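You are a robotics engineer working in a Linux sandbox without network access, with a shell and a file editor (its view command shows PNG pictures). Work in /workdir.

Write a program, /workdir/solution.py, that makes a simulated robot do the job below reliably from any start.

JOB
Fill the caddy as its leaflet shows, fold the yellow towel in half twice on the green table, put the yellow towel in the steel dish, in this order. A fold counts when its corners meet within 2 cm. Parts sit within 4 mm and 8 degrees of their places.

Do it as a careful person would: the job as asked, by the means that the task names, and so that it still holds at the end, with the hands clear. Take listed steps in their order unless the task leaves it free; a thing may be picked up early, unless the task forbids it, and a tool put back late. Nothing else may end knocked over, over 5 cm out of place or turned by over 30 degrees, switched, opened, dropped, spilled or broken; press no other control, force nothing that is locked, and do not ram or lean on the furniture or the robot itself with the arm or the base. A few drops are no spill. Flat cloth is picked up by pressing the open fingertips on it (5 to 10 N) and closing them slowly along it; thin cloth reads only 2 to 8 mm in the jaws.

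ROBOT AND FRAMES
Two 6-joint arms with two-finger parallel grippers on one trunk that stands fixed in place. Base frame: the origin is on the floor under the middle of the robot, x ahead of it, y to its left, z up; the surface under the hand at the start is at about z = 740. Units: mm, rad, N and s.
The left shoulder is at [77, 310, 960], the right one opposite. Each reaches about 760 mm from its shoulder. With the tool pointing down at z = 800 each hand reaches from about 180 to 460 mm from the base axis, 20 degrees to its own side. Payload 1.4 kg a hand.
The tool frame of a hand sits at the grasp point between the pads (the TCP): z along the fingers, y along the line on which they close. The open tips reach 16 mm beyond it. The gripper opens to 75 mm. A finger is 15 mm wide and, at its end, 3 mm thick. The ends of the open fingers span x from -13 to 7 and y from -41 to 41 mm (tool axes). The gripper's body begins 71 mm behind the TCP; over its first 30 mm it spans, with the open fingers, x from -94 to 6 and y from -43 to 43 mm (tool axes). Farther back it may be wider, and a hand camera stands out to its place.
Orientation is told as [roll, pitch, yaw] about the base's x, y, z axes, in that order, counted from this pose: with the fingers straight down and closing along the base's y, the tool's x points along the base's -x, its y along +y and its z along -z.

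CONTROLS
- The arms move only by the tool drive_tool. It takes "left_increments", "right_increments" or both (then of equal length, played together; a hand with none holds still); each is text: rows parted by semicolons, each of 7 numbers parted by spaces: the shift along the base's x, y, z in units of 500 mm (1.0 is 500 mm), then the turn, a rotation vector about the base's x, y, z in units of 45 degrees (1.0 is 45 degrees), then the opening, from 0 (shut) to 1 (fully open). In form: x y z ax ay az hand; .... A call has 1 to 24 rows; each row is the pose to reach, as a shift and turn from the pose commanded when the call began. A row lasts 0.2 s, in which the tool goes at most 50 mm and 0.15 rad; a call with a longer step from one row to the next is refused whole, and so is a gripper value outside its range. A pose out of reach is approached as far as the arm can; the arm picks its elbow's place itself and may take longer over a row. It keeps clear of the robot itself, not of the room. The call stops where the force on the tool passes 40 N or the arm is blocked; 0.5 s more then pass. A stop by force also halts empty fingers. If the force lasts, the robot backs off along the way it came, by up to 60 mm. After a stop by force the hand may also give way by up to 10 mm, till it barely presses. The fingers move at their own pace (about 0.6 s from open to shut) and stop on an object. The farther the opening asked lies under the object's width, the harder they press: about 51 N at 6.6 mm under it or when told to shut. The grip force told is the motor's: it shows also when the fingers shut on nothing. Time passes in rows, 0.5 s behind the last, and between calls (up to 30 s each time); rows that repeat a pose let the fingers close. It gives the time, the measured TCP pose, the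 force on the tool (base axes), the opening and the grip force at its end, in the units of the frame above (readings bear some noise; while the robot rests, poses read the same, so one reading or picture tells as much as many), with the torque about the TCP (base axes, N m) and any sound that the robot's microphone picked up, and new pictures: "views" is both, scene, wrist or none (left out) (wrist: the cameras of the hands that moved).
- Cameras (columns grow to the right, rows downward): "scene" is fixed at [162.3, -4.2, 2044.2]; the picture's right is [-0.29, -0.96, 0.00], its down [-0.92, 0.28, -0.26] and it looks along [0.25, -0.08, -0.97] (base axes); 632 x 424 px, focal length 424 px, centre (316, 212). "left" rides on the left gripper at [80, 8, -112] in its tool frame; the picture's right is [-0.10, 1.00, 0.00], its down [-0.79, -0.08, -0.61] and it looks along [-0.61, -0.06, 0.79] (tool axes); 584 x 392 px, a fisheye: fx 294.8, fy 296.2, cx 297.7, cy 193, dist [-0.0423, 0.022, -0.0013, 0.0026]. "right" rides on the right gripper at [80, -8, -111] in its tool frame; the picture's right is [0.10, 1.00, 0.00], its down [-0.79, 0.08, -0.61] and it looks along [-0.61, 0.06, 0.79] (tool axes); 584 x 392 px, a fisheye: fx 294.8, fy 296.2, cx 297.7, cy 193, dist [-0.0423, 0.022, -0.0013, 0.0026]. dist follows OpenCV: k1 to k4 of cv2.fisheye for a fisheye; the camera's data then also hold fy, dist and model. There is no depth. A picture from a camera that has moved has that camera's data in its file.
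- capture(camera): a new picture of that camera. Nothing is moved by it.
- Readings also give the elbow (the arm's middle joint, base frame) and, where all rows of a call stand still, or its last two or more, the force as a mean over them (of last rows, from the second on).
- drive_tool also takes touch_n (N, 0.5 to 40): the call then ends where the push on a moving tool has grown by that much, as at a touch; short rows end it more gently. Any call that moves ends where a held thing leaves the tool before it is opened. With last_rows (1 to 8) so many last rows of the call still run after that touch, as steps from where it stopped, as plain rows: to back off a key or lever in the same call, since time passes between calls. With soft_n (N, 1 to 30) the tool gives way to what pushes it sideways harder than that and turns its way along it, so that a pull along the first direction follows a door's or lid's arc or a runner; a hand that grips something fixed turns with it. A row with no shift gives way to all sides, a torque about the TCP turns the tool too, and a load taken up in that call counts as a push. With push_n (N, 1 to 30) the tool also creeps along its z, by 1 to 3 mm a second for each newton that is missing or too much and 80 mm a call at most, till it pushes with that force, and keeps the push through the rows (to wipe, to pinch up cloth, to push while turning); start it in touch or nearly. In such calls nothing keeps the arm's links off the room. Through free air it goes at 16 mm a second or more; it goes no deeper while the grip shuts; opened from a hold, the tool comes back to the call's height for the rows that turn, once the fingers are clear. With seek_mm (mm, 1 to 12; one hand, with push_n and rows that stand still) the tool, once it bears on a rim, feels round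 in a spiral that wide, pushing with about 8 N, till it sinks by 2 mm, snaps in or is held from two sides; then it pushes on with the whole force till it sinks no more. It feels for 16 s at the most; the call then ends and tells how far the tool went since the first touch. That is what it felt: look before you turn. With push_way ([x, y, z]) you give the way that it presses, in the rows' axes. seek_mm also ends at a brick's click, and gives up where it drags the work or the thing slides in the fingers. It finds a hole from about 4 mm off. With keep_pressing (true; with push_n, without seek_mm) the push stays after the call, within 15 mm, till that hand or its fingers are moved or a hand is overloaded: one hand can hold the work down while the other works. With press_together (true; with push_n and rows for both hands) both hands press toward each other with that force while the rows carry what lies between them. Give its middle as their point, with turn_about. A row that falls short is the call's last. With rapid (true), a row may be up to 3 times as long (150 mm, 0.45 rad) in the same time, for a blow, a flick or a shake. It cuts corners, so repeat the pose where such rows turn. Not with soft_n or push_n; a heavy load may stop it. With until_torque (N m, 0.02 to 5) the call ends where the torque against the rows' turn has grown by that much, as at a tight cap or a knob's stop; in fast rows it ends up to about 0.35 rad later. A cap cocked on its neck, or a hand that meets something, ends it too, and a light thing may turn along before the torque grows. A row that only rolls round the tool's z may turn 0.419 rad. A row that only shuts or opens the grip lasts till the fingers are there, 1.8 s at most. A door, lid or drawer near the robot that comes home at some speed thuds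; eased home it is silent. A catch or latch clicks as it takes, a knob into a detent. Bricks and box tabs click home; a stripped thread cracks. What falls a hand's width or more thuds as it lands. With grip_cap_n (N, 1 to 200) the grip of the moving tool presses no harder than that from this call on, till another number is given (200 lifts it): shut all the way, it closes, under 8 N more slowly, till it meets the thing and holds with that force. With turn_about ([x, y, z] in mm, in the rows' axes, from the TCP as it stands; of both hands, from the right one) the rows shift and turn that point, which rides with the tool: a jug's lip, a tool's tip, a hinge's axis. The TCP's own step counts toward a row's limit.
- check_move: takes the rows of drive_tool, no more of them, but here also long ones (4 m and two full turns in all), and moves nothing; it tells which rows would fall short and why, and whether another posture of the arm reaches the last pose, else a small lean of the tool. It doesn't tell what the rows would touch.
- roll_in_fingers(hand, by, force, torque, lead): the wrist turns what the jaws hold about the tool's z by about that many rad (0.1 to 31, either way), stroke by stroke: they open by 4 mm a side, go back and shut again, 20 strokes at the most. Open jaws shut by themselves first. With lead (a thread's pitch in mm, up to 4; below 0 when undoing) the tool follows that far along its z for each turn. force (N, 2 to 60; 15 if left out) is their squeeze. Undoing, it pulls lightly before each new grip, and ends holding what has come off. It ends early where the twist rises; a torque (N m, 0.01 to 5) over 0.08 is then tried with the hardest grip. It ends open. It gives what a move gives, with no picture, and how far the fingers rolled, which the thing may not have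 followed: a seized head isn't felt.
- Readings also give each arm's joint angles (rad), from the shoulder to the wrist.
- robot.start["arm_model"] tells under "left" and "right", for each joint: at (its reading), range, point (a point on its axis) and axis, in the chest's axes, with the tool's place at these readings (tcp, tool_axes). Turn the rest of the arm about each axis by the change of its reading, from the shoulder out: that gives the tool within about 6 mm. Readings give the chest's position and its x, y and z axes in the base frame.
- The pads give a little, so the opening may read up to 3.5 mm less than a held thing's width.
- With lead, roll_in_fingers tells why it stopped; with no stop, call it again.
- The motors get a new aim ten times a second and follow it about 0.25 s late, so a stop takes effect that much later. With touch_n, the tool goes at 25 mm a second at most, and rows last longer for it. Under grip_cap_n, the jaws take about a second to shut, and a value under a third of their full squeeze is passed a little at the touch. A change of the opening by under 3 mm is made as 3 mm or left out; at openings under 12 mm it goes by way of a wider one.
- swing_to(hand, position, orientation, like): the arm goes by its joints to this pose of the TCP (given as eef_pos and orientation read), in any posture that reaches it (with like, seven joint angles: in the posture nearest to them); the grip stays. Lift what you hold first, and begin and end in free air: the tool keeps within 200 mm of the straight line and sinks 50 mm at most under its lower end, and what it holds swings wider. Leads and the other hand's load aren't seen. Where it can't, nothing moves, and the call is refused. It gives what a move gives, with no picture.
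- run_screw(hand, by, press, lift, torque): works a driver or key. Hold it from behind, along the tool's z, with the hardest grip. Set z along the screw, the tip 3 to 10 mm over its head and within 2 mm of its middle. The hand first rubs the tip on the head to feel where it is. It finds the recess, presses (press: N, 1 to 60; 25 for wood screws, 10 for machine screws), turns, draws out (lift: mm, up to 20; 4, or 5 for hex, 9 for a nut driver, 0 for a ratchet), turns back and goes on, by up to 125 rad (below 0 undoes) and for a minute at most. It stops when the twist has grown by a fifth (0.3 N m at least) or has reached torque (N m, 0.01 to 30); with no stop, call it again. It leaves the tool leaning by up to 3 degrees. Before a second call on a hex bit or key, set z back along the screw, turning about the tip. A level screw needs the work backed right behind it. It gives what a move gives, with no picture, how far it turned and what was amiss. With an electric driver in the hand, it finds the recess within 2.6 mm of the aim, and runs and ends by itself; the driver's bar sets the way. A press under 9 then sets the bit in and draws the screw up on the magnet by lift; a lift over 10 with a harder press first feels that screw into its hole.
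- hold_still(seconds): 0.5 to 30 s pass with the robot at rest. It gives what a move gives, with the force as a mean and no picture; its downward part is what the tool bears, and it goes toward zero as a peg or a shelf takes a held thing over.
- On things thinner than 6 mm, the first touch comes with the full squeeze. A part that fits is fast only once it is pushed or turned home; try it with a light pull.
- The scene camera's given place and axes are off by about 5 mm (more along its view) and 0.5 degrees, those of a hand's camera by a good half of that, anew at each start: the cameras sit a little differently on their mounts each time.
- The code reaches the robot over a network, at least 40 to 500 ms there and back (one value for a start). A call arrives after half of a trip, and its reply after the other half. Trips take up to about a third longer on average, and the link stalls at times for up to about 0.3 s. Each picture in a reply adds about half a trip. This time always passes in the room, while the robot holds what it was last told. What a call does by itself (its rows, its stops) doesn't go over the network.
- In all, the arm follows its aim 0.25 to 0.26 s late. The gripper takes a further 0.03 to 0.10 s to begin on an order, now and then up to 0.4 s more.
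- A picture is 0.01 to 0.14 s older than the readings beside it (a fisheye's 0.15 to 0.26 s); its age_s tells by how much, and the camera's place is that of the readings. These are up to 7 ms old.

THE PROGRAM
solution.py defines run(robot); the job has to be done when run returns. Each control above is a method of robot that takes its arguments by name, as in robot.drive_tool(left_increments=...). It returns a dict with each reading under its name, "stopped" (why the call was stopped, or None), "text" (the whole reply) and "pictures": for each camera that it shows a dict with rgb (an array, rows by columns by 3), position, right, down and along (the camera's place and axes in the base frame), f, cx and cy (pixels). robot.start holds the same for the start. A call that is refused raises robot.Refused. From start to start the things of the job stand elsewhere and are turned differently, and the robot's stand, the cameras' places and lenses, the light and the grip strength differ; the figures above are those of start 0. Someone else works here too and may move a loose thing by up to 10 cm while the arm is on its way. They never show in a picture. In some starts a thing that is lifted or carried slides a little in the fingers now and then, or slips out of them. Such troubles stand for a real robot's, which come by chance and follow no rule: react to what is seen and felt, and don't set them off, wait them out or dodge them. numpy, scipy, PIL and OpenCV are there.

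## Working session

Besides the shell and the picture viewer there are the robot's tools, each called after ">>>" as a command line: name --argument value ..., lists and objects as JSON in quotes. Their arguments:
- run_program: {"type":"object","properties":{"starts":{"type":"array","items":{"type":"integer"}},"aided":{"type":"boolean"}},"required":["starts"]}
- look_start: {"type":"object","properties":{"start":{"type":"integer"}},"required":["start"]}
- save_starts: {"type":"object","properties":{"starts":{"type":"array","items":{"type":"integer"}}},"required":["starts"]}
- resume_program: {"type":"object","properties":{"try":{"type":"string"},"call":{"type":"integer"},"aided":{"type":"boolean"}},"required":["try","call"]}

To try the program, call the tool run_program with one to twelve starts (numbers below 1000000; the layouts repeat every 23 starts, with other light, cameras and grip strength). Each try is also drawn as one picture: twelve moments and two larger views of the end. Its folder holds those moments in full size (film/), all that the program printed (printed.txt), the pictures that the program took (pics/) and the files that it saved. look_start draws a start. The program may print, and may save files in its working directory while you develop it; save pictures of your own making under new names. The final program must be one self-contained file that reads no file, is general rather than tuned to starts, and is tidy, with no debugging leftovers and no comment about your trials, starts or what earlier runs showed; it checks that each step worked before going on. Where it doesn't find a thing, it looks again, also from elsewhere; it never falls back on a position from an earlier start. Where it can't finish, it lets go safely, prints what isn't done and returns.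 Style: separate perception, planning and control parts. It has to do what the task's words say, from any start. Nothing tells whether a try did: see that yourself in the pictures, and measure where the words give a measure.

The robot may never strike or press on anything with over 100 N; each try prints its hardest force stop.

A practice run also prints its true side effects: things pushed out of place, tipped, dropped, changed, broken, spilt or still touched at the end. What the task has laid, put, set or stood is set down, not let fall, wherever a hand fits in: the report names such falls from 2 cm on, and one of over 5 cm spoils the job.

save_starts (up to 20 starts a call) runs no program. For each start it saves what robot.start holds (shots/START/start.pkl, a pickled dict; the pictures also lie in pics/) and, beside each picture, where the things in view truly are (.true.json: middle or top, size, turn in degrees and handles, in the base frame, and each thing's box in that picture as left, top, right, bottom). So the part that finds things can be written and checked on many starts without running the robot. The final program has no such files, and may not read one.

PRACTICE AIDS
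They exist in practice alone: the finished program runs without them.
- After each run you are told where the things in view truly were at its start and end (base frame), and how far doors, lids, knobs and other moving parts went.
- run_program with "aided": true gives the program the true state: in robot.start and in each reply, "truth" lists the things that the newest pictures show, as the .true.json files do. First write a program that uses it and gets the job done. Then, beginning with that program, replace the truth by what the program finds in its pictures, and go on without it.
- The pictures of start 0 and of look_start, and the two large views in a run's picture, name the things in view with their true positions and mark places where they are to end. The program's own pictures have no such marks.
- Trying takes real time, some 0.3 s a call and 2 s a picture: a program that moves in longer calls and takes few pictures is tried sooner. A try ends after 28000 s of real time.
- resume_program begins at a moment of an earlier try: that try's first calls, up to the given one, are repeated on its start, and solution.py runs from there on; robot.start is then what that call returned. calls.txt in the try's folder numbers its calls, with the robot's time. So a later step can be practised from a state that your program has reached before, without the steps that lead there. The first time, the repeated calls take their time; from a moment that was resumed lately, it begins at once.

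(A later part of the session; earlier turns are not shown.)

```bash
cd /workdir; cat src/e_cloth.py
```

```text
from e_transfer import *  # build: drop

# ======================================================================================
# Planning: pinching, dragging and folding cloth
# ======================================================================================
SIGHT_DISTANCE = 90.0
OUTWARD = {"left": 1.0, "right": -1.0}
INWARD_HEM = {"left": "ahead", "right": "behind"}
# Dragged by a corner, the bulk of the cloth follows this far behind, with the short hem at this angle to it.
TRAIL, TRAIL_ANGLE = 200.0, 0.6


def tilt_of(pose):
    """The angle between the pose's z axis and the vertical."""
    return math.acos(min(1.0, abs(pose.R[2, 2])))


def polyline(points, spacing):
    """Points along the straight lines through these, at most `spacing` apart, without the first one."""
    return np.vstack([np.linspace(start, end, 2 + int(np.linalg.norm(end - start) / spacing))[1:]
                      for start, end in zip(points[:-1], points[1:])])


def trail(path, bulk):
    """Where the bulk of the cloth is while a corner goes along the path."""
    places = []
    for point in path:
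        bulk = point + (bulk - point) * min(1.0, TRAIL / (np.linalg.norm(bulk - point) + 1e-6))
        places.append(bulk)
    return np.array(places)


def first_found(choices):
    return next((choice for choice in choices if choice is not None), None)


class Grasp:
    """A way to pinch so many layers: the fingers' opening and push, and how far the outer tip stands beyond the edge.

    If it does, it stands on the table and turns the edge up; else both tips gather a ridge.
    """

    def __init__(self, layers, opening, out, force, inset=None):
        self.layers, self.opening, self.out, self.force = layers, opening, out, force
        inner = LAYER * layers * 0.55
        self.height, self.cant = (inner / 2, math.asin(inner / opening)) if out > 0.0 else (1.0 + LAYER * (layers - 1), 0.0)
        self.inset = inset or 8.0 + 8.0 * layers
        self.least = 2.6 * layers - 1.4
        self.most = 2.6 * layers + 2.4


# By layers, in the order in which they are tried.
BY_EDGE = {1: [Grasp(1, 40.0, 10.0, 7.0), Grasp(1, 48.0, 10.0, 8.0), Grasp(1, 52.0, 12.0, 10.0)],
           2: [Grasp(2, 48.0, 10.0, 11.0), Grasp(2, 52.0, 10.0, 12.0), Grasp(2, 58.0, 12.0, 13.0)],
           4: [Grasp(4, 70.0, 9.0, 14.0), Grasp(4, 75.0, 9.0, 17.0)]}
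UPPER_EDGE = [Grasp(1, 36.0, 6.0, 3.0), Grasp(1, 38.0, 7.0, 4.5), Grasp(1, 42.0, 8.0, 6.0)]
FROM_TOP = [Grasp(1, 40.0, -8.0, 6.0), Grasp(1, 48.0, -8.0, 7.0), Grasp(1, 56.0, -8.0, 8.0)]


class Pinch:
    """Two fingertips that close across a corner's hem "ahead" or "behind", by the first of these grasps.

    The hand looks along that hem (sense 1) or back (sense -1), turned by `toe` and with its tips tilted by `tilt`.
    """

    def __init__(self, side, corner, hem, grasps, sense=1.0, tilt=0.0, toe=0.0, rim=CLOTH_Z):
        self.side, self.corner, self.hem, self.grasps, self.grasp = side, corner, hem, grasps, grasps[0]
        self.sense, self.tilt, self.toe, self.rim, self.opening = sense, tilt, toe, rim, grasps[0].opening
        along, beside = (corner.ahead, corner.behind) if hem == "ahead" else (corner.behind, corner.ahead)
        inward, depth = unit(beside - (beside @ along) * along), self.opening - self.grasp.out
        self.yaw, self.across = bearing(sense * along) + toe, rot_z(toe) @ inward
        self.cant = self.grasp.cant * np.sign(np.cross(heading(self.yaw), inward)[2])
        slant = np.clip((beside @ along) / max(beside @ inward, 0.1), 0.0, 0.5)
        self.inset = self.grasp.inset + depth * slant + self.opening / 2 * abs(math.sin(toe))
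        self.point = at_height(corner.point + self.inset * along + (depth - self.opening / 2) * inward,
                               TABLE_Z + self.grasp.height + LAYER * corner.under)

    def anew(self, corner, grasps, more_tilt=0.0):
        return Pinch(self.side, corner, self.hem, grasps, self.sense, self.tilt + more_tilt, self.toe, self.rim)


class Fold:
    """A fold of so many layers, `span` wide and `length` long, made by bringing one side over in both hands.

    The hands face each other along that side, tilted and toed out to make room and to spare their wrists.
    Places are told as (ahead, height) from the line on which the corners meet, with the left hand to its left.
    The crease lies ahead of that line (sense 1) or behind it (-1); `stub` of the cloth falls beyond the fingers.
    """

    def __init__(self, layers, span, length, sense, stub, tilts, toes, over):
        self.layers, self.span, self.length, self.sense, self.stub, self.over = layers, span, length, sense, stub, over
        self.tilts, self.rims = dict(zip(SIDES, tilts)), {"left": CLOTH_Z + LAYER * (layers - 1), "right": CLOTH_Z}
        self.toes = {side: OUTWARD[side] * toe for side, toe in zip(SIDES, toes)}

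    def pinch(self, side, corner):
        grasps = BY_EDGE[self.layers] + FROM_TOP[:2] * (self.layers == 1)
        return Pinch(side, corner, INWARD_HEM[side], grasps, 1.0, self.tilts[side], self.toes[side], self.rims[side])


FIRST_FOLD = Fold(1, TOWEL_WIDTH, TOWEL_LENGTH, 1.0, 23.0, (0.15, 0.3), (0.0, 0.3), ((177.0, 119.0), (115.0, 92.0)))
SECOND_FOLD = Fold(2, TOWEL_LENGTH / 2 + 7.0, TOWEL_WIDTH, -1.0, 18.0, (0.45, 0.55), (0.35, 0.0),
                   ((-235.0, 55.0), (-185.0, 90.0), (-125.0, 90.0)))
# The hem's way while the towel hangs free and is laid on the table, in part or all of it.
HANG, DRAPE = (-30.0, 400.0), ((15.0, 365.0), (112.0, 273.0), (243.0, 135.0))
LAYING = (*DRAPE, (TOWEL_LENGTH - 25.0, 40.0), (TOWEL_LENGTH + 5.0, 8.0))


class Drag:
    """A corner's way over the table, as the poses of the hand that has pinched it.

    With `partner`, the hand keeps its hold, and the hem's other corner is expected there.
    """

    def __init__(self, pinch, way, cost=0.0, partner=None):
        self.pinch, self.way, self.cost, self.partner = pinch, way, cost, partner
        self.point = pinch.point


class Haul:
    """The heap's way over the table, as the first and last pose of the hand that has its middle."""

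    def __init__(self, side, first, last):
        self.side, self.first, self.last, self.point = side, first, last, first.p


class ClothPlanner:
    """Chooses where the towel is spread and folded, and the hands' poses on it."""

    def __init__(self, space):
        self.space, self.scene = space, space.scene

    def caddy_berth(self):
        """The least y of the caddy's middle that leaves room for the towel."""
        return min(270.0, self.scene.calibration.table.p[1] + TABLE_HALF[1] - CADDY_HALF[0] - 30.0)

    def front(self):
        """The place before the robot, between the caddy and the dish, at which the towel is spread."""
        calibration, dish = self.scene.calibration, self.scene.things["dish"].pose
        dish_edge = dish.p[1] + np.abs(dish.R[1, :2]) @ DISH_HALF[:2]
        y = max(min(-50.0, calibration.caddy.p[1] - CADDY_HALF[0] - 200.0), dish_edge + 220.0)
        return np.array([max(350.0, calibration.table.p[0] - TABLE_HALF[0] + 110.0), y, CLOTH_Z])

    def room(self, points, *but):
        """The distance of each point on the table from its edges and from the things on it."""
        gaps = [thing.distance(points + 5.0 * UP) for name, thing in self.scene.things.items()
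                if name not in ("towel", *but) and name not in self.scene.seated]
        return np.min([*gaps, self.scene.calibration.inside_table(points)], axis=0)

    def room_for(self, cloth):
        return self.room(polyline([corner.point for corner in cloth.corners() * 2][:5], 40.0)).min()

    def hand_at(self, side, point, yaw, tilt=0.0, rise=0.0, lean=False, most=0.85, cant=0.0):
        """The hand with its fingertips at the point, tilted as much more as it takes to reach there and `rise` higher.

        Without `lean` it tilts about the line on which the fingers close, so that both tips stay level.
        None if `most` is not enough.
        """
        azimuth = self.space.kinematics[side].azimuth(point)
        for more in np.arange(0.0, most + 0.01, 0.05):
            axes = (rot(-more * heading(azimuth + math.pi / 2)) @ hand_axes(yaw, tilt) if lean
                    else hand_axes(yaw, tilt + more * np.sign(math.cos(yaw - azimuth)), cant))
            pose = tip_pose(point, axes)
            if self.space.reaches(side, pose, 0.12) and self.space.reaches(side, pose.shifted(rise * UP), 0.08):
                return pose
        return None

    def free(self, side, pose, opening, *ignore):
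        return pose is not None and self.space.clearance(side, pose, opening, ignore=("towel", "arm", *ignore)) > 6.0

    def pinch_hand(self, pinch):
        """The hand's pose for the pinch, or None."""
        pose = self.hand_at(pinch.side, pinch.point, pinch.yaw, pinch.tilt, 45.0, most=max(0.7 - pinch.tilt, 0.0), cant=pinch.cant)
        return pose if self.free(pinch.side, pose, pinch.opening) else None

    def beside(self, pinch):
        """The pinch, tilted as much more as it takes to keep clear of the other hand, and the hand's pose for it."""
        for more in np.arange(0.0, 0.26, 0.05):
            tilted = pinch.anew(pinch.corner, pinch.grasps, more)
            pose = self.pinch_hand(tilted)
            if pose and self.space.clearance(pinch.side, pose, pinch.opening, ignore=("towel",)) > 5.0:
                return tilted, pose
        return pinch, None

    def sighting(self, side, pose, opening):
        """A pose a little way back from this one, from which the hand's camera shows what the fingers will touch; or None."""
        sign = np.sign(wrap(self.space.kinematics[side].azimuth(pose.p) - bearing(-pose.R[:, 0])))
        for turn, far in itertools.product((0.0, 0.15, 0.3, -0.15), (SIGHT_DISTANCE, 0.75 * SIGHT_DISTANCE)):
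            axes = rot_z(sign * turn) @ pose.R
            back = Pose(pose.p - far * axes[:, 2], axes)
            back = self.space.lifted(side, back, back.p[2])
            if back and np.linalg.norm(back.p - pose.p) < 1.3 * far and self.space.clearance(side, back, opening, ignore=("towel",)) > 3.0:
                return back
        return None

    def apart(self, hands, opening):
        return self.space.gap(*(self.space.balls(side, pose, opening) for side, pose in hands.items())) > 18.0

    # ---- Spreading ----

    def drag_way(self, pinch, path, turns, down):
        """The hand's poses that take the pinched corner along the path, turned by these angles, and maybe down; or None."""
        way, grasp = [], pinch.point + 10.0 * pinch.across - pinch.corner.point
        heights = np.where(self.scene.things["dish"].distance(path + 5.0 * UP) < 70.0, 60.0, 38.0)
        for point, turn, height in zip(path, turns, heights):
            last = down and len(way) == len(path) - 1
            point = at_height(point + rot_z(turn) @ grasp, CLOTH_Z + (0.0 if last else height))
            level = self.hand_at(pinch.side, point, pinch.yaw + turn, rise=45.0, most=0.7) if last else None
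            way.append(level or self.hand_at(pinch.side, point, pinch.yaw + turn, rise=45.0, lean=True, most=0.7))
            if not self.free(pinch.side, way[-1], pinch.opening):
                return None
        return way

    def drag_by(self, pinch, path, inwards, down=True):
        """The drag by this pinch along the path, with the cloth about toward `inwards` from the corner; or None."""
        turns = np.unwrap([0.0] + [bearing(inward) - bearing(pinch.corner.inward) for inward in inwards])[1:]
        shares = np.arange(1, len(path) + 1) / len(path)
        first = self.pinch_hand(pinch)
        for slack in (0.0, 0.3, -0.3, 0.6, -0.6, 0.9, -0.9) if first is not None else ():
            way = self.drag_way(pinch, path, turns * np.minimum(3.0 * shares, 1.0) + slack * shares, down)
            if way is not None:
                return Drag(pinch, way, abs(slack) + 2.0 * tilt_of(first) + tilt_of(way[-1]) + 3.0 * abs(way[-1].R[2, 1]))
        return None

    def drag(self, sides, corner, hem, path, inwards):
        """The best drag of the corner along the path, or None. A pinch across `hem` leaves the cloth flatter."""
        grasps = BY_EDGE[1][:1] * (corner.flaw < FLAT_FLAW) + FROM_TOP
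        drags = [self.drag_by(Pinch(side, corner, across, grasps, sense), path, inwards)
                 for side, across, sense in itertools.product(sides, ("ahead", "behind"), (1.0, -1.0))]
        return min(filter(None, drags), key=lambda drag: drag.cost + 0.7 * (drag.pinch.hem != hem), default=None)

    def stretch(self, towel, corner, turns):
        """The best drag that draws the corner out of the heap, so that its short hem straightens; or None.

        The pull is turned by one of these angles from the way straight out, away from the side on which that hem lies.
        """
        hem, sign = ("ahead", -1.0) if towel.straight_run(corner, -1.0) > TOWEL_WIDTH + 20.0 else ("behind", 1.0)
        away = unit(corner.point - towel.middle)
        anchor = corner.point - 160.0 * (rot_z(0.7 * sign) @ away)
        choices = []
        for turn, length in itertools.product(turns, (150.0, 175.0, 200.0, 220.0, 240.0)):
            end = corner.point + length * (rot_z(sign * turn) @ away)
            span, back = np.linalg.norm(end - anchor), unit(anchor - end)
            room = self.room(np.linspace(end, end + min(span, TOWEL_WIDTH) * back, 12)).min()
            reach = min(np.linalg.norm((end - kinematics.base)[:2]) for kinematics in self.space.kinematics.values())
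            merit = min(span, 365.0) + 1.5 * min(room, 45.0) - 25.0 * abs(turn - 1.25) - 0.4 * max(reach - 580.0, 0.0)
            if room > 5.0 and reach < 670.0 and span > 325.0:
                choices.append((merit - 0.02 * length, end, rot_z(-sign * math.pi / 4) @ back))
        for side, (_, end, inward) in itertools.product(SIDES[::-1], sorted(choices, key=lambda choice: -choice[0])[:10]):
            path = polyline([corner.point, end], 60.0)
            drag = self.drag([side], corner, hem, path, [inward] * len(path))
            if drag is not None:
                return drag
        return None

    def haul(self, towel):
        """The haul that brings the heap before the robot; or None."""
        goal = self.front() + (20.0, -20.0, 0.0)
        for side in SIDES[::-1] if np.linalg.norm(goal - towel.middle) > 40.0 else ():
            yaw = self.space.kinematics[side].azimuth(towel.middle)
            first = self.hand_at(side, towel.middle + 4.0 * UP, yaw, rise=70.0)
            last = first and self.hand_at(side, goal + 4.0 * UP, yaw, tilt_of(first), 70.0)
            if self.free(side, first, FULL_OPENING) and self.free(side, last, FULL_OPENING):
                return Haul(side, first, last)
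        return None

    def align(self, towel, hem):
        """The drag that should leave the hem before the robot, slanting so that its trailing corner can be tugged; or None."""
        front, gaps, choices = self.front(), Heap(towel).gaps, []
        vias = Grid((280.0, front[1] - 360.0), (640.0, front[1] + 280.0), 70.0).points(CLOTH_Z).reshape(-1, 3)
        for end, ahead, out, via in itertools.product(hem.flat, (60.0, 120.0), (130.0, 190.0), [None, *vias[self.room(vias) > 50.0]]):
            corner, goal = getattr(hem, end), front + (ahead, OUTWARD[end] * out, 0.0)
            path = polyline([corner.point, goal] if via is None else [corner.point, via, goal], 50.0)
            bulk = trail(path, towel.middle)
            spans = np.linalg.norm(bulk - path, axis=1)
            back = rot_z(-OUTWARD[end] * TRAIL_ANGLE) @ unit(bulk[-1] - goal)
            askew, partner = wrap(bearing(OUTWARD[end] * back) + 1.35 + 0.55 * OUTWARD[end]), goal + TOWEL_WIDTH * back
            cost = 100.0 * abs(askew) + 1.5 * max(150.0 - spans.min(), 0.0) + TRAIL - spans[-1] + 1.5 * len(path)
            cost += max(120.0 - self.room(bulk[1:]).min(initial=120.0), 0.0) + 0.7 * max(front[0] - partner[0], 0.0)
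            cost += 0.2 * max(path[:, 0].max() - 520.0, 0.0) + 3.0 * max(40.0 - self.room(path).min(), 0.0)
            cost += 0.15 * np.sum(np.maximum(30.0 - towel.grid.lookup(gaps, path[1:4], 30.0), 0.0))
            if np.linalg.norm(bulk[-1] - towel.middle) > 25.0 and spans.min() > 70.0:
                choices.append((cost, corner, INWARD_HEM[end], path, bulk - path))
        return first_found(self.drag(SIDES, *choice[1:]) for choice in sorted(choices, key=lambda choice: choice[0])[:15])

    def tugs(self, towel, hem, side):
        """Pulls on the hem's corner at this side, as (cost, path, the bulk's path, the other corner thereafter).

        A corner that trails over the table comes to lie flat, so a bunched one has to be drawn along some way.
        """
        corner, mate, sign = getattr(hem, side), getattr(hem, other(side)), OUTWARD[side]
        out, flat = unit(corner.point - mate.point), other(side) in hem.flat and mate.flaw < 1.0
        beside = sign * wrap(bearing(towel.middle - corner.point) - bearing(-out))
        pulls = list(itertools.product(np.arange(0.0, 1.66, 0.15), np.arange(80.0, 381.0, 30.0)))
        for turn, length in [(0.0, max(TOWEL_WIDTH - hem.span, 5.0))] * flat + pulls:
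            path = polyline([corner.point, corner.point + length * (rot_z(-sign * turn) @ out)], 50.0)
            bulk = trail(path, towel.middle)
            angle = beside + (TRAIL_ANGLE - beside) * min(length / 250.0, 1.0)
            back = -out if length < 70.0 else rot_z(-sign * angle) @ unit(bulk[-1] - path[-1])
            point = path[-1] + (TOWEL_WIDTH - 12.0) * back
            travel, askew = np.linalg.norm(point - mate.point), wrap(bearing(sign * back) + 1.25)
            cost = 0.1 * length + 40.0 * abs(askew) + 40.0 * corner.flaw
            cost += 0.0 if flat else max(160.0 - travel, 0.0) + 50.0 * abs(turn - 0.85)
            cost += 0.5 * max(90.0 - self.room(bulk).min(), 0.0) + 0.3 * max(40.0 - self.room(path).min(), 0.0)
            cost += max(90.0 - self.room(point[None])[0], 0.0) + max(300.0 - point[0], 0.0)
            cost += 0.4 * max(np.linalg.norm((point - self.space.kinematics[other(side)].base)[:2]) - 480.0, 0.0)
            if abs(askew) < 0.8 and self.room(path, "dish").min() > 30.0 and (flat or travel > 90.0 and turn > 0.5):
                square = [-back, rot_z(sign * math.pi / 2) @ back][::int(-sign)]
                yield cost, path, bulk - path, Corner(point, *square, 0.0)

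    def tug(self, towel, hem):
        """The drag by which one hand, holding on, brings the hem's other corner flat to the other hand; or None."""
        sides = [side for side in hem.flat if self.pinch_hand(FIRST_FOLD.pinch(side, getattr(hem, side)))]
        choices = sorted(((*tug, side) for side in sides for tug in self.tugs(towel, hem, side)), key=lambda tug: tug[0])
        for cost, path, inwards, partner, side in choices[:25]:
            second = self.pinch_hand(FIRST_FOLD.pinch(other(side), partner)) if cost < 200.0 else None
            drag = second and self.drag_by(FIRST_FOLD.pinch(side, getattr(hem, side)), path, inwards, False)
            if drag and self.apart({side: drag.way[-1], other(side): second}, 48.0):
                return Drag(drag.pinch, drag.way, cost, partner.point)
        return None

    def spreading_moves(self, towel, left_at):
        """Moves that bring a short hem nearer to being held at both ends, the most promising first; or None for each."""
        hems, tips = towel.hems(left_at), towel.tips()
        for plan, hem in itertools.product((self.tug, self.align), hems):
            yield plan(towel, hem)
        for corner in tips[:1]:
            yield self.stretch(towel, corner, np.arange(0.95, 1.6, 0.1))
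        yield self.haul(towel)
        for corner in tips[:4]:
            yield self.stretch(towel, corner, np.arange(-0.25, 2.1, 0.15))

    # ---- Folding ----

    def hem_hands(self, pinches, line, span, ahead, height, lean=True):
        """The hands that hold a side of this span stretched, `ahead` of a line on the table and `height` above it; or None."""
        hands = {}
        for side, pinch in pinches.items():
            point = line.to_world((ahead, OUTWARD[side] * (span / 2 - pinch.inset - 1.5), height))
            yaw = bearing(-OUTWARD[side] * line.R[:, 1]) + pinch.toe
            hands[side] = self.hand_at(side, point, yaw, pinch.tilt, 0.0 if lean else 45.0, lean, 1.1)
            if not self.free(side, hands[side], 0.0 if lean else pinch.opening):
                return None
        return hands if self.apart(hands, 10.0) else None

    def side_tug(self, folded):
        """The drag by which one hand takes the once folded towel's left side and brings its other end to the other hand."""
        def pinch(side, pull):
            return SECOND_FOLD.pinch(side, folded.corner(OUTWARD[side], 1).placed(Pose(pull * folded.frame.R[:, 0], np.eye(3))))

        def both(pull):
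            hands = {side: self.pinch_hand(pinch(side, pull)) for side in SIDES}
            return None not in hands.values() and self.apart(hands, BY_EDGE[2][0].opening)

        for margin, pull in itertools.product((12.0, 0.0), sorted(np.arange(-100.0, 101.0, 10.0), key=abs)):
            side = "left" if pull >= 0.0 else "right"
            if all(map(both, {pull - margin, pull, pull + margin})) and self.pinch_hand(pinch(side, 0.0)):
                return Drag(pinch(side, 0.0), [self.pinch_hand(pinch(side, pull))], abs(pull), pinch(other(side), pull))
        return None

    def swing(self, pinches, line):
        """The lines along which the held side draws the towel to where it can be turned over onto its other side; or None."""
        fold, choices = SECOND_FOLD, []
        reach = fold.length - fold.stub
        for goal in Grid(line.p[:2] - (200.0, 160.0), line.p[:2] + (0.0, 80.0), 20.0).points(CLOTH_Z).reshape(-1, 3):
            tail, lines = line.to_world((reach, 0.0, 0.0)), []
            for point in np.linspace(line.p, goal, 5)[1:]:
                lines.append(Pose(point, rot_z(bearing(tail - point))))
                tail = lines[-1].to_world((reach, 0.0, 0.0))
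            turn, pull = abs(line.twist_to(lines[-1])[5]), np.linalg.norm(tail - line.to_world((reach, 0.0, 0.0)))
            cloth = Rectangle(lines[-1].shifted((reach - fold.length / 2) * lines[-1].R[:, 0]), np.array([fold.length, fold.span]))
            if np.linalg.norm(goal - line.to_world((reach, 0.0, 0.0))) >= reach - 1.0 and pull >= 0.45 * fold.span * turn:
                far = np.linalg.norm((cloth.corner(1, 1).point - self.space.kinematics["left"].base)[:2])
                choices.append((max(far, 560.0) + 40.0 * turn + 0.1 * pull + max(25.0 - self.room_for(cloth), 0.0) * 5.0, lines))
        for _, lines in sorted(choices, key=lambda choice: choice[0]):
            end = lines[-1].shifted(reach * lines[-1].R[:, 0])
            stops = [(end, *stop) for stop in (*fold.over, (-fold.stub, 20.0), (20.0, 20.0))] + [(step, 0.0, 22.0) for step in lines]
            if all(self.hem_hands(pinches, step, fold.span, *stop) for step, *stop in stops):
                return lines
        return None

    def site(self, pinches, length, place, stops, suits=bool):
        """The line near `place` (x, y, yaw) from which the held cloth is to lie ahead over this length; or None.

        The hands have to reach the stops there, and the cloth as it will lie has to suit what follows.
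        """
        steps = itertools.product((0.0, 20.0, -20.0, -40.0), np.arange(-120.0, 121.0, 20.0), (0.0, 0.1, -0.1, 0.2, -0.2))
        choices = []
        for step in steps:
            x, y, yaw = np.add(place, step)
            line = Pose((x, y, CLOTH_Z), rot_z(yaw))
            cloth = Rectangle(line.shifted(length / 2 * line.R[:, 0]), np.array([length, TOWEL_WIDTH]))
            room = self.room_for(cloth)
            if room > 15.0:
                choices.append((np.linalg.norm(np.multiply(step, (1.5, 1.0, 250.0))) - 2.0 * min(room, 50.0), line, cloth))
        for _, line, cloth in sorted(choices, key=lambda choice: choice[0]):
            if all(self.hem_hands(pinches, line, TOWEL_WIDTH, *stop) for stop in stops) and suits(cloth):
                return line
        return None

    def fold_site(self, pinches):
        """The line on the table at which the first fold's corners are to meet; or None."""
        def suits(folded):
            tug = self.side_tug(folded)
            return tug is not None and tug.cost < 35.0

        stops = [HANG, *DRAPE, *FIRST_FOLD.over, (0.0, 2.0, False), (55.0, 2.0, False)]
        return self.site(pinches, TOWEL_LENGTH / 2 + 7.0, (420.0, -150.0, 0.7), stops, suits)

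    def flat_site(self, pinches):
        """The line from which the towel can be laid out flat; or None."""
        return self.site(pinches, TOWEL_LENGTH, (330.0, -70.0, 0.0), (HANG, *LAYING))

    # ---- Stowing ----

    def hem_side_pinch(self, folded):
        """The right hand's pinch on the twice folded towel, in the middle of the side that has the hems; or None."""
        corner = folded.corner(-1, -1)
        pinch = Pinch("right", corner.placed(Pose((folded.size[0] / 2 - 40.0) * corner.ahead, np.eye(3))), "ahead", BY_EDGE[4])
        return pinch if self.pinch_hand(pinch) else None

    def into_dish(self, length, depth):
        """The right hand's poses that set the hanging towel's end on the dish's floor and lay it down from there; or None."""
        dish, hang = self.scene.things["dish"].pose, length - depth
        floor = Pose(at_height(dish.p, DISH_FLOOR), rot_z(wrap(2 * bearing(dish.R[:, 0])) / 2))
        stations = [(0.0, hang + 65.0), (0.0, hang + 10.0)]
        stations += [(-hang * ahead, 3.0 * LAYER + hang * height) for ahead, height in ((0.3, 0.8), (0.65, 0.5), (0.97, 0.15), (1.04, 0.0))]
        for shift, tilt in itertools.product((12.0, 24.0), np.arange(0.0, 0.61, 0.05)):
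            way = [tip_pose(floor.to_world((length / 2 + shift + x, 0.0, z)), hand_axes(bearing(-floor.R[:, 1]), tilt))
                   for x, z in stations]
            way[:-2] = [self.hand_at("right", pose.to_world(TIP_REACH * UP), bearing(-floor.R[:, 1]), tilt, lean=True) for pose in way[:-2]]
            if all(self.free("right", pose, 60.0, "dish") and self.space.reaches("right", pose, 0.1) for pose in way):
                return way
        return None
```

```bash
cd /workdir; cat src/x9.py src/x6.py src/x2.py; cat src/x0.py src/x1.py
```

```text
"""dev-only: one-hand page turn from left to right"""
from x8 import *
ARC1=[(232,75,0.),(175,130,.05),(115,122,.45),(68,85,.8)]
def back_out(T,side,away,cant):
    rig=T.rig; T.holds.pop(side); up=-math.cos(cant)*away+math.sin(cant)*UP; ws=[12,18,24,30,36,40,40,40]; bs=[0,0,0,3,10,22,38,55]
    rig.drive({side:[rig.arms[side].aim.shifted(max(w-22,0)/2*up+b*away+.25*b*UP) for w,b in zip(ws,bs)]},{side:ws})
    rig.follow({side:[T.space.lifted(side,rig.hand(side),rig.hand(side).p[2]+70)]},step=25)
def page1(T,F,d,arc=ARC1,stub=20.,last=(20.,.9),over=0.,grasp=(48.,10.,11.)):
    op,rig,C=T.operator,T.rig,T.planner; op.park('left'); T.yaw=yaw=bearing(F.frame.R[:,0]); T.log('start',False)
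    def pinch(c,d): return Pinch('right',c,'behind',[Grasp(2,*grasp,d)],1.,0.,0.,CLOTH_Z+3.)
    c=F.corner(-1,1); T.hover('right',C.pinch_hand(pinch(c,55.)),grasp[0]); c=T.sight('right',c.point,35.,0,CLOTH_Z+3.); c=Corner(c.point,-F.frame.R[:,1],F.frame.R[:,0]); pose=C.pinch_hand(pinch(c,d))
    rig.move('right',pose.shifted(40*UP)); T.gather('right',pose,Hold(grasp[0],-np.sign(pose.R[:,1]@pinch(c,d).across)),grasp[2],3.)
    T.log('held')
    base=Pose(at_height(F.corner(-1,-1).point,TABLE_Z),F.frame.R); x=base.to_local(rig.hand('right').to_world(19*UP)); note('tip',x)
    def hand(s,h,c): return C.hand_at('right',base.to_world((d,s,h)),yaw,cant=c)
    way=[hand(*a) for a in arc]; note('tilts',[p and round(tilt_of(p),2) for p in way])
    rig.move('right',*way[:2],step=16); T.log('top'); rig.move('right',*way[2:],step=16); T.log('near')
    end=hand(stub,*last); rig.move('right',hand(stub+20-over,45,last[1]),end,step=14); rig.settle({'right':end},1.5,1); T.log('laid')
    back_out(T,'right',-base.R[:,1],last[1]); T.log('out')
    F=T.measure(base.to_world((100,70,0)),yaw); print('f2',rig.robot.n,T.st()); note('==',T.st()); save(op,'f2',F); return F
def face_grip(T,line,yaw,w=52.,c=.6):
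    rig,C=T.rig,T.planner; sg=np.sign(np.cross(heading(yaw),line.R[:,0])[2])
    first=np.array([w/2*math.cos(c),0,3+(w/2+2.5)*math.sin(c)]); last=np.array([w*math.cos(c)-4,0,8.])
    pose=C.hand_at('right',line.to_world(first),yaw,rise=30.,cant=sg*c); note('grip tilt',tilt_of(pose)); T.hover('right',pose,w)
    pose=pose.shifted(edge_at(T,'right',line).p-line.p)
    rig.move('right',pose.shifted(8*UP-8*line.R[:,0]),pose,step=20); rig.settle({'right':pose},1.,2); sh=np.linspace(0,1,9)[1:]
    if not rig.drive({'right':[rig.arms['right'].aim.shifted(k*line.R@(last-first)) for k in sh]},{'right':list(w*(1-sh))}): note('cut',rig.reply['stopped']); rig.grip({'right':0},2)
    T.holds={'right':Hold(w,0)}; note('width',rig.arms['right'].width); T.log('shut')
def stow2(T,F,w=60.,c=.6,cant=.8,d=95.):
    op,rig,C=T.operator,T.rig,T.planner; op.park('left'); T.yaw=yaw=bearing(F.frame.R[:,0]); T.find_dish()
    line=Pose(at_height(F.frame.to_world((d-F.size[0]/2,-F.size[1]/2,0)),TABLE_Z),F.frame.R@rot_z(math.pi/2)); face_grip(T,line,yaw,w,c)
    def hand(base,s,h,c): return C.hand_at('right',base.to_world((0,s,h)),bearing(base.R[:,0]),cant=c)
    dish=T.scene.things['dish'].pose; floor=Pose(at_height(dish.p,DISH_FLOOR),rot_z(wrap(2*bearing(dish.R[:,0]))/2)); base=Pose(line.p,F.frame.R)
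    up=[hand(base,*a) for a in ((70,65,.55),(115,125,.3),(130,185,0.))]; way=[hand(floor,*a) for a in ((-72,185,0.),(-72,135,-.1),(-50,115,-.35),(-10,85,-.6),(28,50,-cant),(48,20,-cant))]
    note('tilts',[p and round(tilt_of(p),2) for p in up+way],[p and round(T.space.clearance('right',p,10.,ignore=('towel','dish'))) for p in up+way])
    rig.move('right',*up,step=18); T.log('lifted'); rig.move('right',*T.space.sweep('right',up[-1],way[0]),step=25,turn=.1,rest=3); T.log('over')
    rig.move('right',*way[1:4],step=14); T.log('half'); rig.move('right',*way[4:],step=14); rig.settle({'right':way[-1]},1.5,1); T.log('laid')
    T.holds={}; away=floor.R[:,1]; n=-math.cos(cant)*away+math.sin(cant)*UP; ws=[14,20,26,32,38,40,40,40]; bs=[0,0,0,3,10,22,38,55]
    rig.drive({'right':[rig.arms['right'].aim.shifted(max(w-22,0)/2*n+b*away+.7*b*UP) for w,b in zip(ws,bs)]},{'right':ws}); T.log('out')
    rig.follow({'right':[T.space.lifted('right',rig.hand('right'),rig.hand('right').p[2]+70)]},step=25)
    F=T.measure(dish.p,T.yaw,750.); print('dish',rig.robot.n,T.st()); note('==',T.st()); return F
"""dev-only: two-hand re-lay by the crease"""
from x5 import *
def edge_at(T,side,frame,reach=30.):
    """the outline near this frame (x inward), in the arm's terms"""
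    view=T.operator.look(side); M=TowelMap(frame.p,130.,1.,CLOTH_Z+9); M.add(view,T.scene.hidden('towel'))
    edge=M.outline[M.grid.lookup(ndimage.minimum_filter(M.quality,5),M.outline)>.05]; x,y,_=frame.to_local(edge).T; m=(abs(y)<15)&(abs(x)<reach)
    d=np.median(x[m]) if m.sum()>4 else 0.; note('edge',side,d,m.sum(),(view.slack@frame).p-frame.p); return view.slack@frame.shifted(d*frame.R[:,0])
def lay2(T,half,post,end,cants,ST=ST):
    C,rig=T.planner,T.rig; beta=bearing(end.R[:,0])
    stops=[pair(C,end.shifted(s*end.R[:,0]+h*UP),half,post,20.,c) for (s,h),c in zip(ST,cants)]; note([s is not None for s in stops])
    now={s:rig.hand(s) for s in SIDES}; mid={s:now[s].toward(stops[0][s],.45) for s in SIDES}; mid={s:Pose(at_height(p.p,now[s].p[2]+85),p.R) for s,p in mid.items()}
    T.carry([mid,stops[0]],20.,3); T.yaw=beta; T.log('over')
    T.carry(stops[1:],14.); rig.settle(stops[-1],1.5,1); T.log('laid'); cant=cants[-1]
    T.holds={}; up=math.cos(cant)*heading(beta)+math.sin(cant)*UP; ws=[12,18,24,30,36,40,40,40]; bs=[0,0,0,3,10,22,38,55]
    rig.drive({s:[rig.arms[s].aim.shifted(max(w-22,0)/2*up-b*heading(beta)+.25*b*UP) for w,b in zip(ws,bs)] for s in SIDES},{s:ws for s in SIDES})
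    rig.follow({s:[T.space.lifted(s,rig.hand(s),rig.hand(s).p[2]+70)] for s in SIDES},step=25)
    F=T.measure(end.to_world((55,0,0)),beta); T.yaw=bearing(F.frame.R[:,0]); print('relay',rig.robot.n,T.st()); note('==',T.st()); return F
def relay2(T,F,cants,w=52.,c=.6,end=(400,-80,.15)):
    op,rig,C=T.operator,T.rig,T.planner; half=F.size[1]/2-24; line=Pose(at_height(F.frame.to_world((-F.size[0]/2,0,0)),TABLE_Z),F.frame.R); T.yaw=bearing(line.R[:,0])
    first=np.array([w/2*math.cos(c),0,3+(w/2+2.5)*math.sin(c)]); last=np.array([w*math.cos(c)-4,0,8.])
    for t in (.4,.45,.5):
        post={s:(1,t) for s in SIDES}; H=pair(C,line.shifted(line.R@first),half-4,post,w,c)
        if H: break
    else: raise Trouble('no crease hands')
    poses={}
    for s in SIDES[::-1]:
        pose=spine_hand(line.shifted(line.R@first),s,half,post[s],c); T.hover(s,pose,w); at=line.shifted(OUTWARD[s]*half*line.R[:,1])
        poses[s]=pose.shifted(edge_at(T,s,at).p-at.p)
    rig.follow({s:[p.shifted(8*UP-8*line.R[:,0]),p] for s,p in poses.items()},step=20); rig.settle(poses,1.,2)
    sh=np.linspace(0,1,9)[1:]
    if not rig.drive({s:[rig.arms[s].aim.shifted(k*line.R@(last-first)) for k in sh] for s in SIDES},{s:list(w*(1-sh)) for s in SIDES}): note('cut',rig.reply['stopped']); rig.grip({s:0 for s in SIDES},2)
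    T.holds={s:Hold(w,0) for s in SIDES}; note('widths',t,[rig.arms[s].width for s in SIDES]); T.log('shut')
    return lay2(T,half+2,post,Pose((*end[:2],TABLE_Z),rot_z(end[2])),cants)
"""dev-only: towel experiments"""
from i_towel import *
from x1 import ticket,save,resume,tow
import dev,pickle,os,traceback
def top(op,M,tag):
    c=np.array(op.rig.robot.truth['yellow towel']['own_corners']); n=op.rig.robot.n
    im=np.nan_to_num(M.rgb).clip(0,255).astype(np.uint8)[::-1,::-1,::-1].copy(); px=lambda q:(int(M.grid.shape[1]-1-M.grid.cells(q)[1]),int(M.grid.shape[0]-1-M.grid.cells(q)[0]))
    for i,q in enumerate(c): cv2.circle(im,px(q),1,(0,0,255),-1); cv2.putText(im,str(i),(px(q)[0]+(-12,4,4,-12)[i],px(q)[1]+(12,-3,12,-3)[i]),0,.35,(0,0,255),1)
    for q in M.corners()[:5] if tag!='rect' else (): cv2.putText(im,'%.1f'%q.flaw,(px(q.point-30*q.inward)[0]-10,px(q.point-30*q.inward)[1]+4),0,.4,(255,255,255),1)
    o=px(M.middle) if M.area else (130,130); o=np.clip(o,130,M.grid.shape[0]-130); cv2.imwrite(f'top_{n:03d}_{tag}.png',im[o[1]-130:o[1]+130,o[0]-130:o[0]+130]); pickle.dump((M.grid,M.rgb,M.quality,M.bare,c),open(f'map_{n:03d}.pkl','wb'))
def stack(c,yaw=0.):
    """corner offsets in a frame of this yaw, lowest first"""
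    c=np.array(c); i=lambda v:str(np.round(v).astype(int).tolist()).replace(' ',''); R=rot_z(-yaw)
    if distance.pdist(c[:,:2]).max()<120:
        k=np.argsort(c[:,2]); c=c[k]; return 'four '+''.join(map(str,k))+i(c[0])+' '+' '.join(i(R@(q-c[0])) for q in c[1:])+' max %.0f'%distance.pdist(c[:,:2]).max()
    out=[]
    for pair in sorted(((0,1),(2,3)),key=lambda p:-(R@c[p[0]])[1]):
        a,b=sorted(c[list(pair)],key=lambda q:q[2]); out.append(i(a)+i(R@(b-a)))
    return 'pairs '+' '.join(out)
class Dev(TowelWork):
    yaw=0.; film=False; eyes=('right',)
    def corners(s): return s.rig.robot.truth['yellow towel']['own_corners']
    def st(s): return stack(s.corners(),s.yaw)
    def log(s,tag,shoot=True):
        if shoot:
            for k in s.eyes: s.rig.picture(k)
        t=s.rig.robot.truth['yellow towel']
        note(tag,s.st(),'' if t['call']==s.rig.robot.n else 'OLD','tips',*[s.rig.hand(k).to_world(19*UP).round() for k in s.holds])
    def log_map(s,M,tag,*more):
        top(s.operator,M,tag); note(tag,s.st() if tag=='rect' else np.array(s.corners()).astype(int)[:,:2].tolist(),*more)
    def lift(s,site): s.yaw=bearing(site.R[:,0]); super().lift(site)
    def watch(s,p):
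        P=s.planner.hand_at('left',at_height(p,900),-math.pi/2+.3,lean=True)
        try: s.operator.go('left',Pose(P.p,hand_axes(-math.pi/2+.3,.75)),75.)
        except Exception as e: note('nowatch',e)
def first(T,rounds=8):
    op=T.operator
    for k in range(rounds):
        try:
            M=T.map_towel(T.scene.things['towel'].middle); T.log_map(M,'hems',[(h.left.point[:2],h.right.point[:2],round(h.flaw,1),h.flat) for h in M.hems(T.left_at)])
            line=T.spread(M) and T.fold_once()
            if line:
                F=T.measure(line.to_world((96,0,0)),T.yaw); print('f1',op.rig.robot.n,T.st()); save(op,'f1',F); return F
        except Trouble as e: print('TROUBLE',e,op.rig.robot.n); note('TROUBLE',e); T.let_go()
    raise Trouble('no fold')
def refold(T,F):
    T.take_top(F); line=T.fold_once(); F=T.measure(line.to_world((96,0,0)),T.yaw); print('f1',T.rig.robot.n,T.st()); save(T.operator,'f1r',F); return F
def second(T,F):
    T.film=True
    T.yaw=bearing(F.frame.R[:,0])-math.pi/2; T.take_side(F); T.log('both'); line=T.fold_again()
    F=T.measure(line.to_world((-70,0,0)),T.yaw); print('f2',T.rig.robot.n,T.st()); save(T.operator,'f2',F); return F
def third(T,F,*how):
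    T.yaw=bearing(F.frame.R[:,0]); T.stow(F,*how); T.yaw=-math.pi/2; F=T.measure(T.scene.things['dish'].pose.p,T.yaw,750.); print('dish',how,T.st())
def guard(T,f):
    try: f()
    except Trouble as e: print('TROUBLE',e,T.rig.robot.n,T.st()); note('TROUBLE',e)
def main(robot,*how):
    robot=dev.Recorder(robot); op=Operator(robot); op.survey(); work=CaddyWork(op); note('lost',op.scene.lost,'V',how)
    ok=work.fill(); print('filled',ok,robot.n)
    if not ok: return
    T=Dev(op); y=T.planner.caddy_berth()
    if y>op.calibration.caddy.p[1]: print('slid',work.slide_to(y))
    save(op,'caddy'); guard(T,lambda:third(T,second(T,first(T)),*how))
"""dev-only: aided experiment helpers"""
from g_moves import *
import dev, pickle, time
np.set_printoptions(precision=1,suppress=True,linewidth=170)
def log(*a):
    with open('dbg.txt','a') as f: print(*a,file=f)
class X(Operator):
    def __init__(s,robot):
        s.robot=dev.Recorder(robot); super().__init__(s.robot); s.cal=s.calibration; s.T=s.robot.truth; s.K=s.rig.kinematics
    def save(s,tag):
        r=s.robot; s.robot=s.rig.robot=None; pickle.dump((s,r.n),open(f'state_{tag}.pkl','wb')); s.robot=s.rig.robot=r; log('saved',tag,'call',r.n)
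    @staticmethod
    def resume(robot,path):
        s,n=pickle.load(open(path,'rb')); s.robot=s.rig.robot=dev.Recorder(robot); s.robot.truth.update({**s.T,**s.robot.truth}); s.T=s.robot.truth; s.robot.n=n; return s
    def tow(s,tag=''):
        t=s.T['yellow towel']; c=np.array(t['own_corners']); log(s.robot.n,tag,'corners',c.astype(int).tolist(),'open',t['lies_open'],'top',t['top_z'],'' if t['call']==s.robot.n else 'OLD'); return c
    def reach(s,side,p,yaw=None,tilt=0.0,rise=0,lean=True):
        """tips at p; tilt radial (lean ok) or about closing axis"""
        az=s.K[side].azimuth(p); yaw=az if yaw is None else yaw
        for t in np.arange(tilt,1.3,0.05):
            R=rot(-t*heading(az+math.pi/2))@hand_axes(yaw) if lean else hand_axes(yaw,t*np.sign(math.cos(yaw-az)))
            P=tip_pose(p,R)
            if s.space.reaches(side,P) and s.space.reaches(side,P.shifted((0,0,rise))): return P
    def go(s,side,goal,opening=None,**o):
        try: super().go(side,goal,opening,**o)
        except Trouble as e:
            log('TROUBLE',e,s.robot.n,goal.p,[l[:200] for l in s.rig.reply['text'].split('\n') if 'reach' in l or 'stopped' in l])
            if 'free way' in str(e): s.rig.move(side,*s.space.sweep(side,s.rig.hand(side),goal),opening=opening)
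    def both(s,ways,**o):
        ok=s.rig.follow(ways,**o)
        if not ok: log('SHORT',s.robot.n,[l[:200] for l in s.rig.reply['text'].split('\n') if 'reach' in l or 'stopped' in l])
        return ok
    def calibrate(s,sides=SIDES):
        cad=s.T['wooden caddy']; c=np.array(cad['centre']); s.cal.set_caddy([c[0],c[1],math.radians(cad['yaw'])])
        s.cal.set_table([*s.T['green table']['top'][:2],0]); s.tab=np.array(s.T['green table']['top'])
        s.space.obstacles['leaflet']=Block.box(Pose(s.tab+[250,300,133],np.eye(3)),(110,260,133))
        s.space.obstacles['dish']=Block.box(Pose(s.tab+[-165,-385,15],np.eye(3)),(108,143,15))
        s.space.obstacles['caddy']=Block.box(Pose(at_height(c,785),rot_z(math.radians(cad['yaw']))),(110,56,48))
        for side in SIDES: s.look(side)
        for side in sides:
            s.park(other(side)); eyes=[]
            for h in (300,220): eyes.append(s.view(side,at_height(c,764),(h,),avoid=eyes).camera.pose.p)
        s.park('left')
    def top(s,M,tag,C=()):
        c=np.array(s.T['yellow towel']['own_corners'])
        im=np.nan_to_num(M.rgb).clip(0,255).astype(np.uint8)[::-1,::-1,::-1].copy(); px=lambda q:(int(M.grid.shape[1]-1-M.grid.cells(q)[1]),int(M.grid.shape[0]-1-M.grid.cells(q)[0]))
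        for i,q in enumerate(c): cv2.putText(im,str(i),(px(q)[0]-4,px(q)[1]+4),0,.4,(0,0,255),1)
        for q in C[:5]: cv2.putText(im,'%.1f'%q.flaw,(px(q.point-30*q.inward)[0]-10,px(q.point-30*q.inward)[1]+4),0,.4,(255,255,255),1)
        o=px(M.middle); o=np.clip(o,150,M.grid.shape[0]-150); cv2.imwrite(f'top_{s.robot.n:03d}_{tag}.png',im[o[1]-150:o[1]+150,o[0]-150:o[0]+150]); pickle.dump((M.grid,M.rgb,M.quality,M.bare,c),open(f'map_{s.robot.n:03d}.pkl','wb'))
    def survey(s,tag,side='right',size=150,heights=(300,360,420),cell=2.0):
        mid=at_height(s.T['yellow towel']['centre'],743); M=TowelMap(mid,225*cell,cell); pts=mid+np.array([(a,b,0) for a in (-size,0,size) for b in (-size,0,size)])
        for k in range(4):
            M.add(s.view(side,pts,heights,avoid=M.eyes)); pts=M.doubtful(0.12)
            if len(pts)<3: break
            pts=pts[::3]; pts=pts+(pts-M.middle)/np.linalg.norm(pts-M.middle,axis=1)[:,None]*25
        c=s.tow(tag); C=M.corners(); log(' views',k+1,'area',M.area,'found',[(q.point[:2].round().tolist(),round(q.flaw,1),round(float(np.linalg.norm(c-q.point,axis=1).min()))) for q in C[:5]])
        s.top(M,tag,C); return M,c
    def near(s,M,c):
        q=min(M.corners(),key=lambda q:np.linalg.norm(q.point-c))
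        if np.linalg.norm(q.point-c)>30: log('corner not found',c); d=unit(at_height(M.middle-c,0)); return Corner(at_height(c,743),rot_z(-.785)@d,rot_z(.785)@d,9,0)
        return q
    def pinch(s,poses,opening=40,force=6,rows=6,lift=25,shot=False):
        rig=s.rig
        for k,P in poses.items(): s.go(k,P.shifted((0,0,45)),opening)
        s.both({k:[P.shifted((0,0,8))] for k,P in poses.items()},step=25); rig.settle({k:P.shifted((0,0,8)) for k,P in poses.items()},1.0,2)
        up={k:rig.arms[k].aim for k in poses}; f0={k:rig.arms[k].force for k in poses}
        rig.nudge({k:np.array([0,0,-8,0,0,0])+rig.arms[k].give(P,-force*UP,P.to_world((0,0,16))) for k,P in poses.items()},step=10,rest=2)
        for k,P in poses.items(): log(s.robot.n,k,'press dev',P.twist_to(rig.hand(k))[:3],'f',rig.arms[k].force-f0[k],'tilt',round(math.degrees(math.acos(min(1,-P.R[2,2])))))
        if shot:
            for k in poses: rig.picture(k)
        if not rig.grip({k:0 for k in poses},rows): log('cut',rig.reply['stopped'][:70]); rig.grip({k:0 for k in poses},2)
        rig.drive({k:straight(rig.arms[k].aim,up[k].shifted((0,0,lift-8)),12,.1)+[up[k].shifted((0,0,lift-8))] for k in poses})
        for k in poses:
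            log(s.robot.n,k,'width',rig.arms[k].width)
            if shot: rig.picture(k)
        return {k:rig.arms[k].width>1.0 for k in poses}
    def release(s,sides,opening=40,lift=60):
        s.rig.grip({k:opening for k in sides},3); s.rig.follow({k:[s.space.lifted(k,s.rig.hand(k),s.rig.hand(k).p[2]+lift)] for k in sides},step=25)
    def take(s,side,q,along,sign=1,across=None,side_in=16,**o):
        """ridge along edge `along` of corner q"""
        for op in (40,52,64):
            n=unit(np.cross(UP,along)); n=n*np.sign(n@q.inward); oth=q.ahead if abs(q.ahead@along)<.7 else q.behind
            pt=q.point+side_in*along+oth*(op/2+5)/max(oth@n,.6)
            P=s.reach(side,at_height(pt,741),bearing(sign*along),rise=45,lean=False)
            if s.pinch({side:P},op,**o)[side]: return P,op
        log('TAKE FAILED'); return P,op
    def options(s,side,q,end,inward_end):
        out=[]
        for along in (q.ahead,q.behind):
            for sign in (1,-1):
                pt=at_height(q.point+28*q.inward,741); P=s.reach(side,pt,bearing(sign*along),rise=45,lean=False)
                if P is None or s.space.clearance(side,P,40,ignore=('arm',))<3: continue
                for off in (0,.3,-.3,.6,-.6,.9,-.9):
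                    yaw=bearing(sign*along)+wrap(inward_end+off-bearing(q.inward)); Q=s.reach(side,at_height(end,742),yaw,rise=30)
                    if Q is not None: out.append((abs(off)+2*math.acos(min(1,-P.R[2,2]))+abs(Q.R[2,1])*2+.2*(sign<0),along,sign,Q))
        return min(out,key=lambda o:o[0])
    def carry(s,side,q,end,inward_end,up=15):
        cost,along,sign,Q=s.options(side,q,end,inward_end); log('carry cost',cost)
        s.take(side,q,along,sign)
        s.both({side:s.space.sweep(side,s.rig.hand(side),Q.shifted((0,0,up)))},step=25)
        s.rig.move(side,Q.shifted((0,0,5)),step=15); s.release([side])
"""dev-only: aided experiment helpers (2)"""
from h_caddy import *
import dev, pickle, time, os, types
np.set_printoptions(precision=1,suppress=True,linewidth=170)
def ticket(path='/workdir/w/ticket'):
    k=0
    while True:
        try: os.close(os.open(f'{path}_{k}',os.O_CREAT|os.O_EXCL)); return k
        except FileExistsError: k+=1
def fresh(robot,run,call):
    """an Operator for a resumed try without a pickled state"""
    L=dev.load(f'/workdir/runs/{run}/log.pkl'); robot=dev.Recorder(robot); robot.n=call
    op=Operator(types.SimpleNamespace(start=L[0][3])); rig=op.rig; rig.robot=robot
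    for n,name,kw,r in L[1:call+1]:
        if name!='drive_tool': continue
        rig.take(r)
        for s in SIDES:
            if f'{s}_increments' in kw:
                row=np.array(kw[f'{s}_increments'].split(';')[-1].split(),float); a=rig.arms[s]
                a.aim=a.read if (r['stopped'] or 'out of reach' in r['text']) else a.aim.nudged(np.r_[row[:3]*500,row[3:6]*math.pi/4]); a.opening=row[6]*75
    for l in L[:call+1]:
        for t in l[3].get('truth',[]) or []: robot.truth[t['name']]=dict(t,call=l[0])
    return op
def save(op,tag,*more):
    r=op.rig.robot; op.rig.robot=None; pickle.dump((op,r.n,r.truth,*more),open(f'state_{tag}.pkl','wb')); op.rig.robot=r; note('saved',tag)
def resume(robot,path):
    op,n,truth,*more=pickle.load(open(path,'rb')); r=op.rig.robot=dev.Recorder(robot); r.truth.update({**truth,**r.truth}); r.n=n; return (op,*more)
def tow(op,tag=''):
    r=op.rig.robot; t=r.truth['yellow towel']; c=np.array(t['own_corners'])
    note(tag,'corners',c.astype(int).tolist(),'open',t['lies_open'],'top',t['top_z'],'' if t['call']==r.n else 'OLD',{k:v for k,v in t.items() if k not in('name','centre','corners','top_z','own_corners','lies_open','box','call')} or ''); return c
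def reach(op,side,p,yaw=None,tilt=0.0,rise=0,lean=False):
    az=op.space.kinematics[side].azimuth(p); yaw=az if yaw is None else yaw
    for t in np.arange(tilt,1.3,0.05):
        R=rot(-t*heading(az+math.pi/2))@hand_axes(yaw) if lean else hand_axes(yaw,t*np.sign(math.cos(yaw-az)))
        P=tip_pose(p,R)
        if op.space.reaches(side,P) and op.space.reaches(side,P.shifted((0,0,rise))): return P
def pinch(op,poses,opening=40,force=6,rows=6,lift=25,shot=()):
    rig=op.rig
    for k,P in poses.items(): op.go(k,P.shifted((0,0,45)),opening,ignore=('towel',))
    rig.follow({k:[P.shifted((0,0,8))] for k,P in poses.items()},step=25); rig.settle({k:P.shifted((0,0,8)) for k,P in poses.items()},1.0,2)
    up={k:rig.arms[k].aim for k in poses}; f0={k:rig.arms[k].force for k in poses}
    rig.nudge({k:np.array([0,0,-8,0,0,0])+rig.arms[k].give(P,-force*UP,P.to_world((0,0,16))) for k,P in poses.items()},step=10,rest=2)
    for k,P in poses.items(): note(k,'press dev',P.twist_to(rig.hand(k))[:3],'f',rig.arms[k].force-f0[k],'tilt',round(math.degrees(math.acos(min(1,-P.R[2,2])))))
    for k in shot: rig.picture(k)
    if not rig.grip({k:0 for k in poses},rows): note('cut',rig.reply['stopped'][:70]); rig.grip({k:0 for k in poses},2)
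    rig.drive({k:straight(rig.arms[k].aim,up[k].shifted((0,0,lift-8)),12,.1)+[up[k].shifted((0,0,lift-8))] for k in poses})
    for k in poses: note(k,'width',rig.arms[k].width)
    for k in shot: rig.picture(k)
    return {k:rig.arms[k].width>1.0 for k in poses}
def release(op,sides,opening=40,lift=60):
    op.rig.grip({k:opening for k in sides},3); op.rig.follow({k:[op.space.lifted(k,op.rig.hand(k),op.rig.hand(k).p[2]+lift)] for k in sides},step=25)
```

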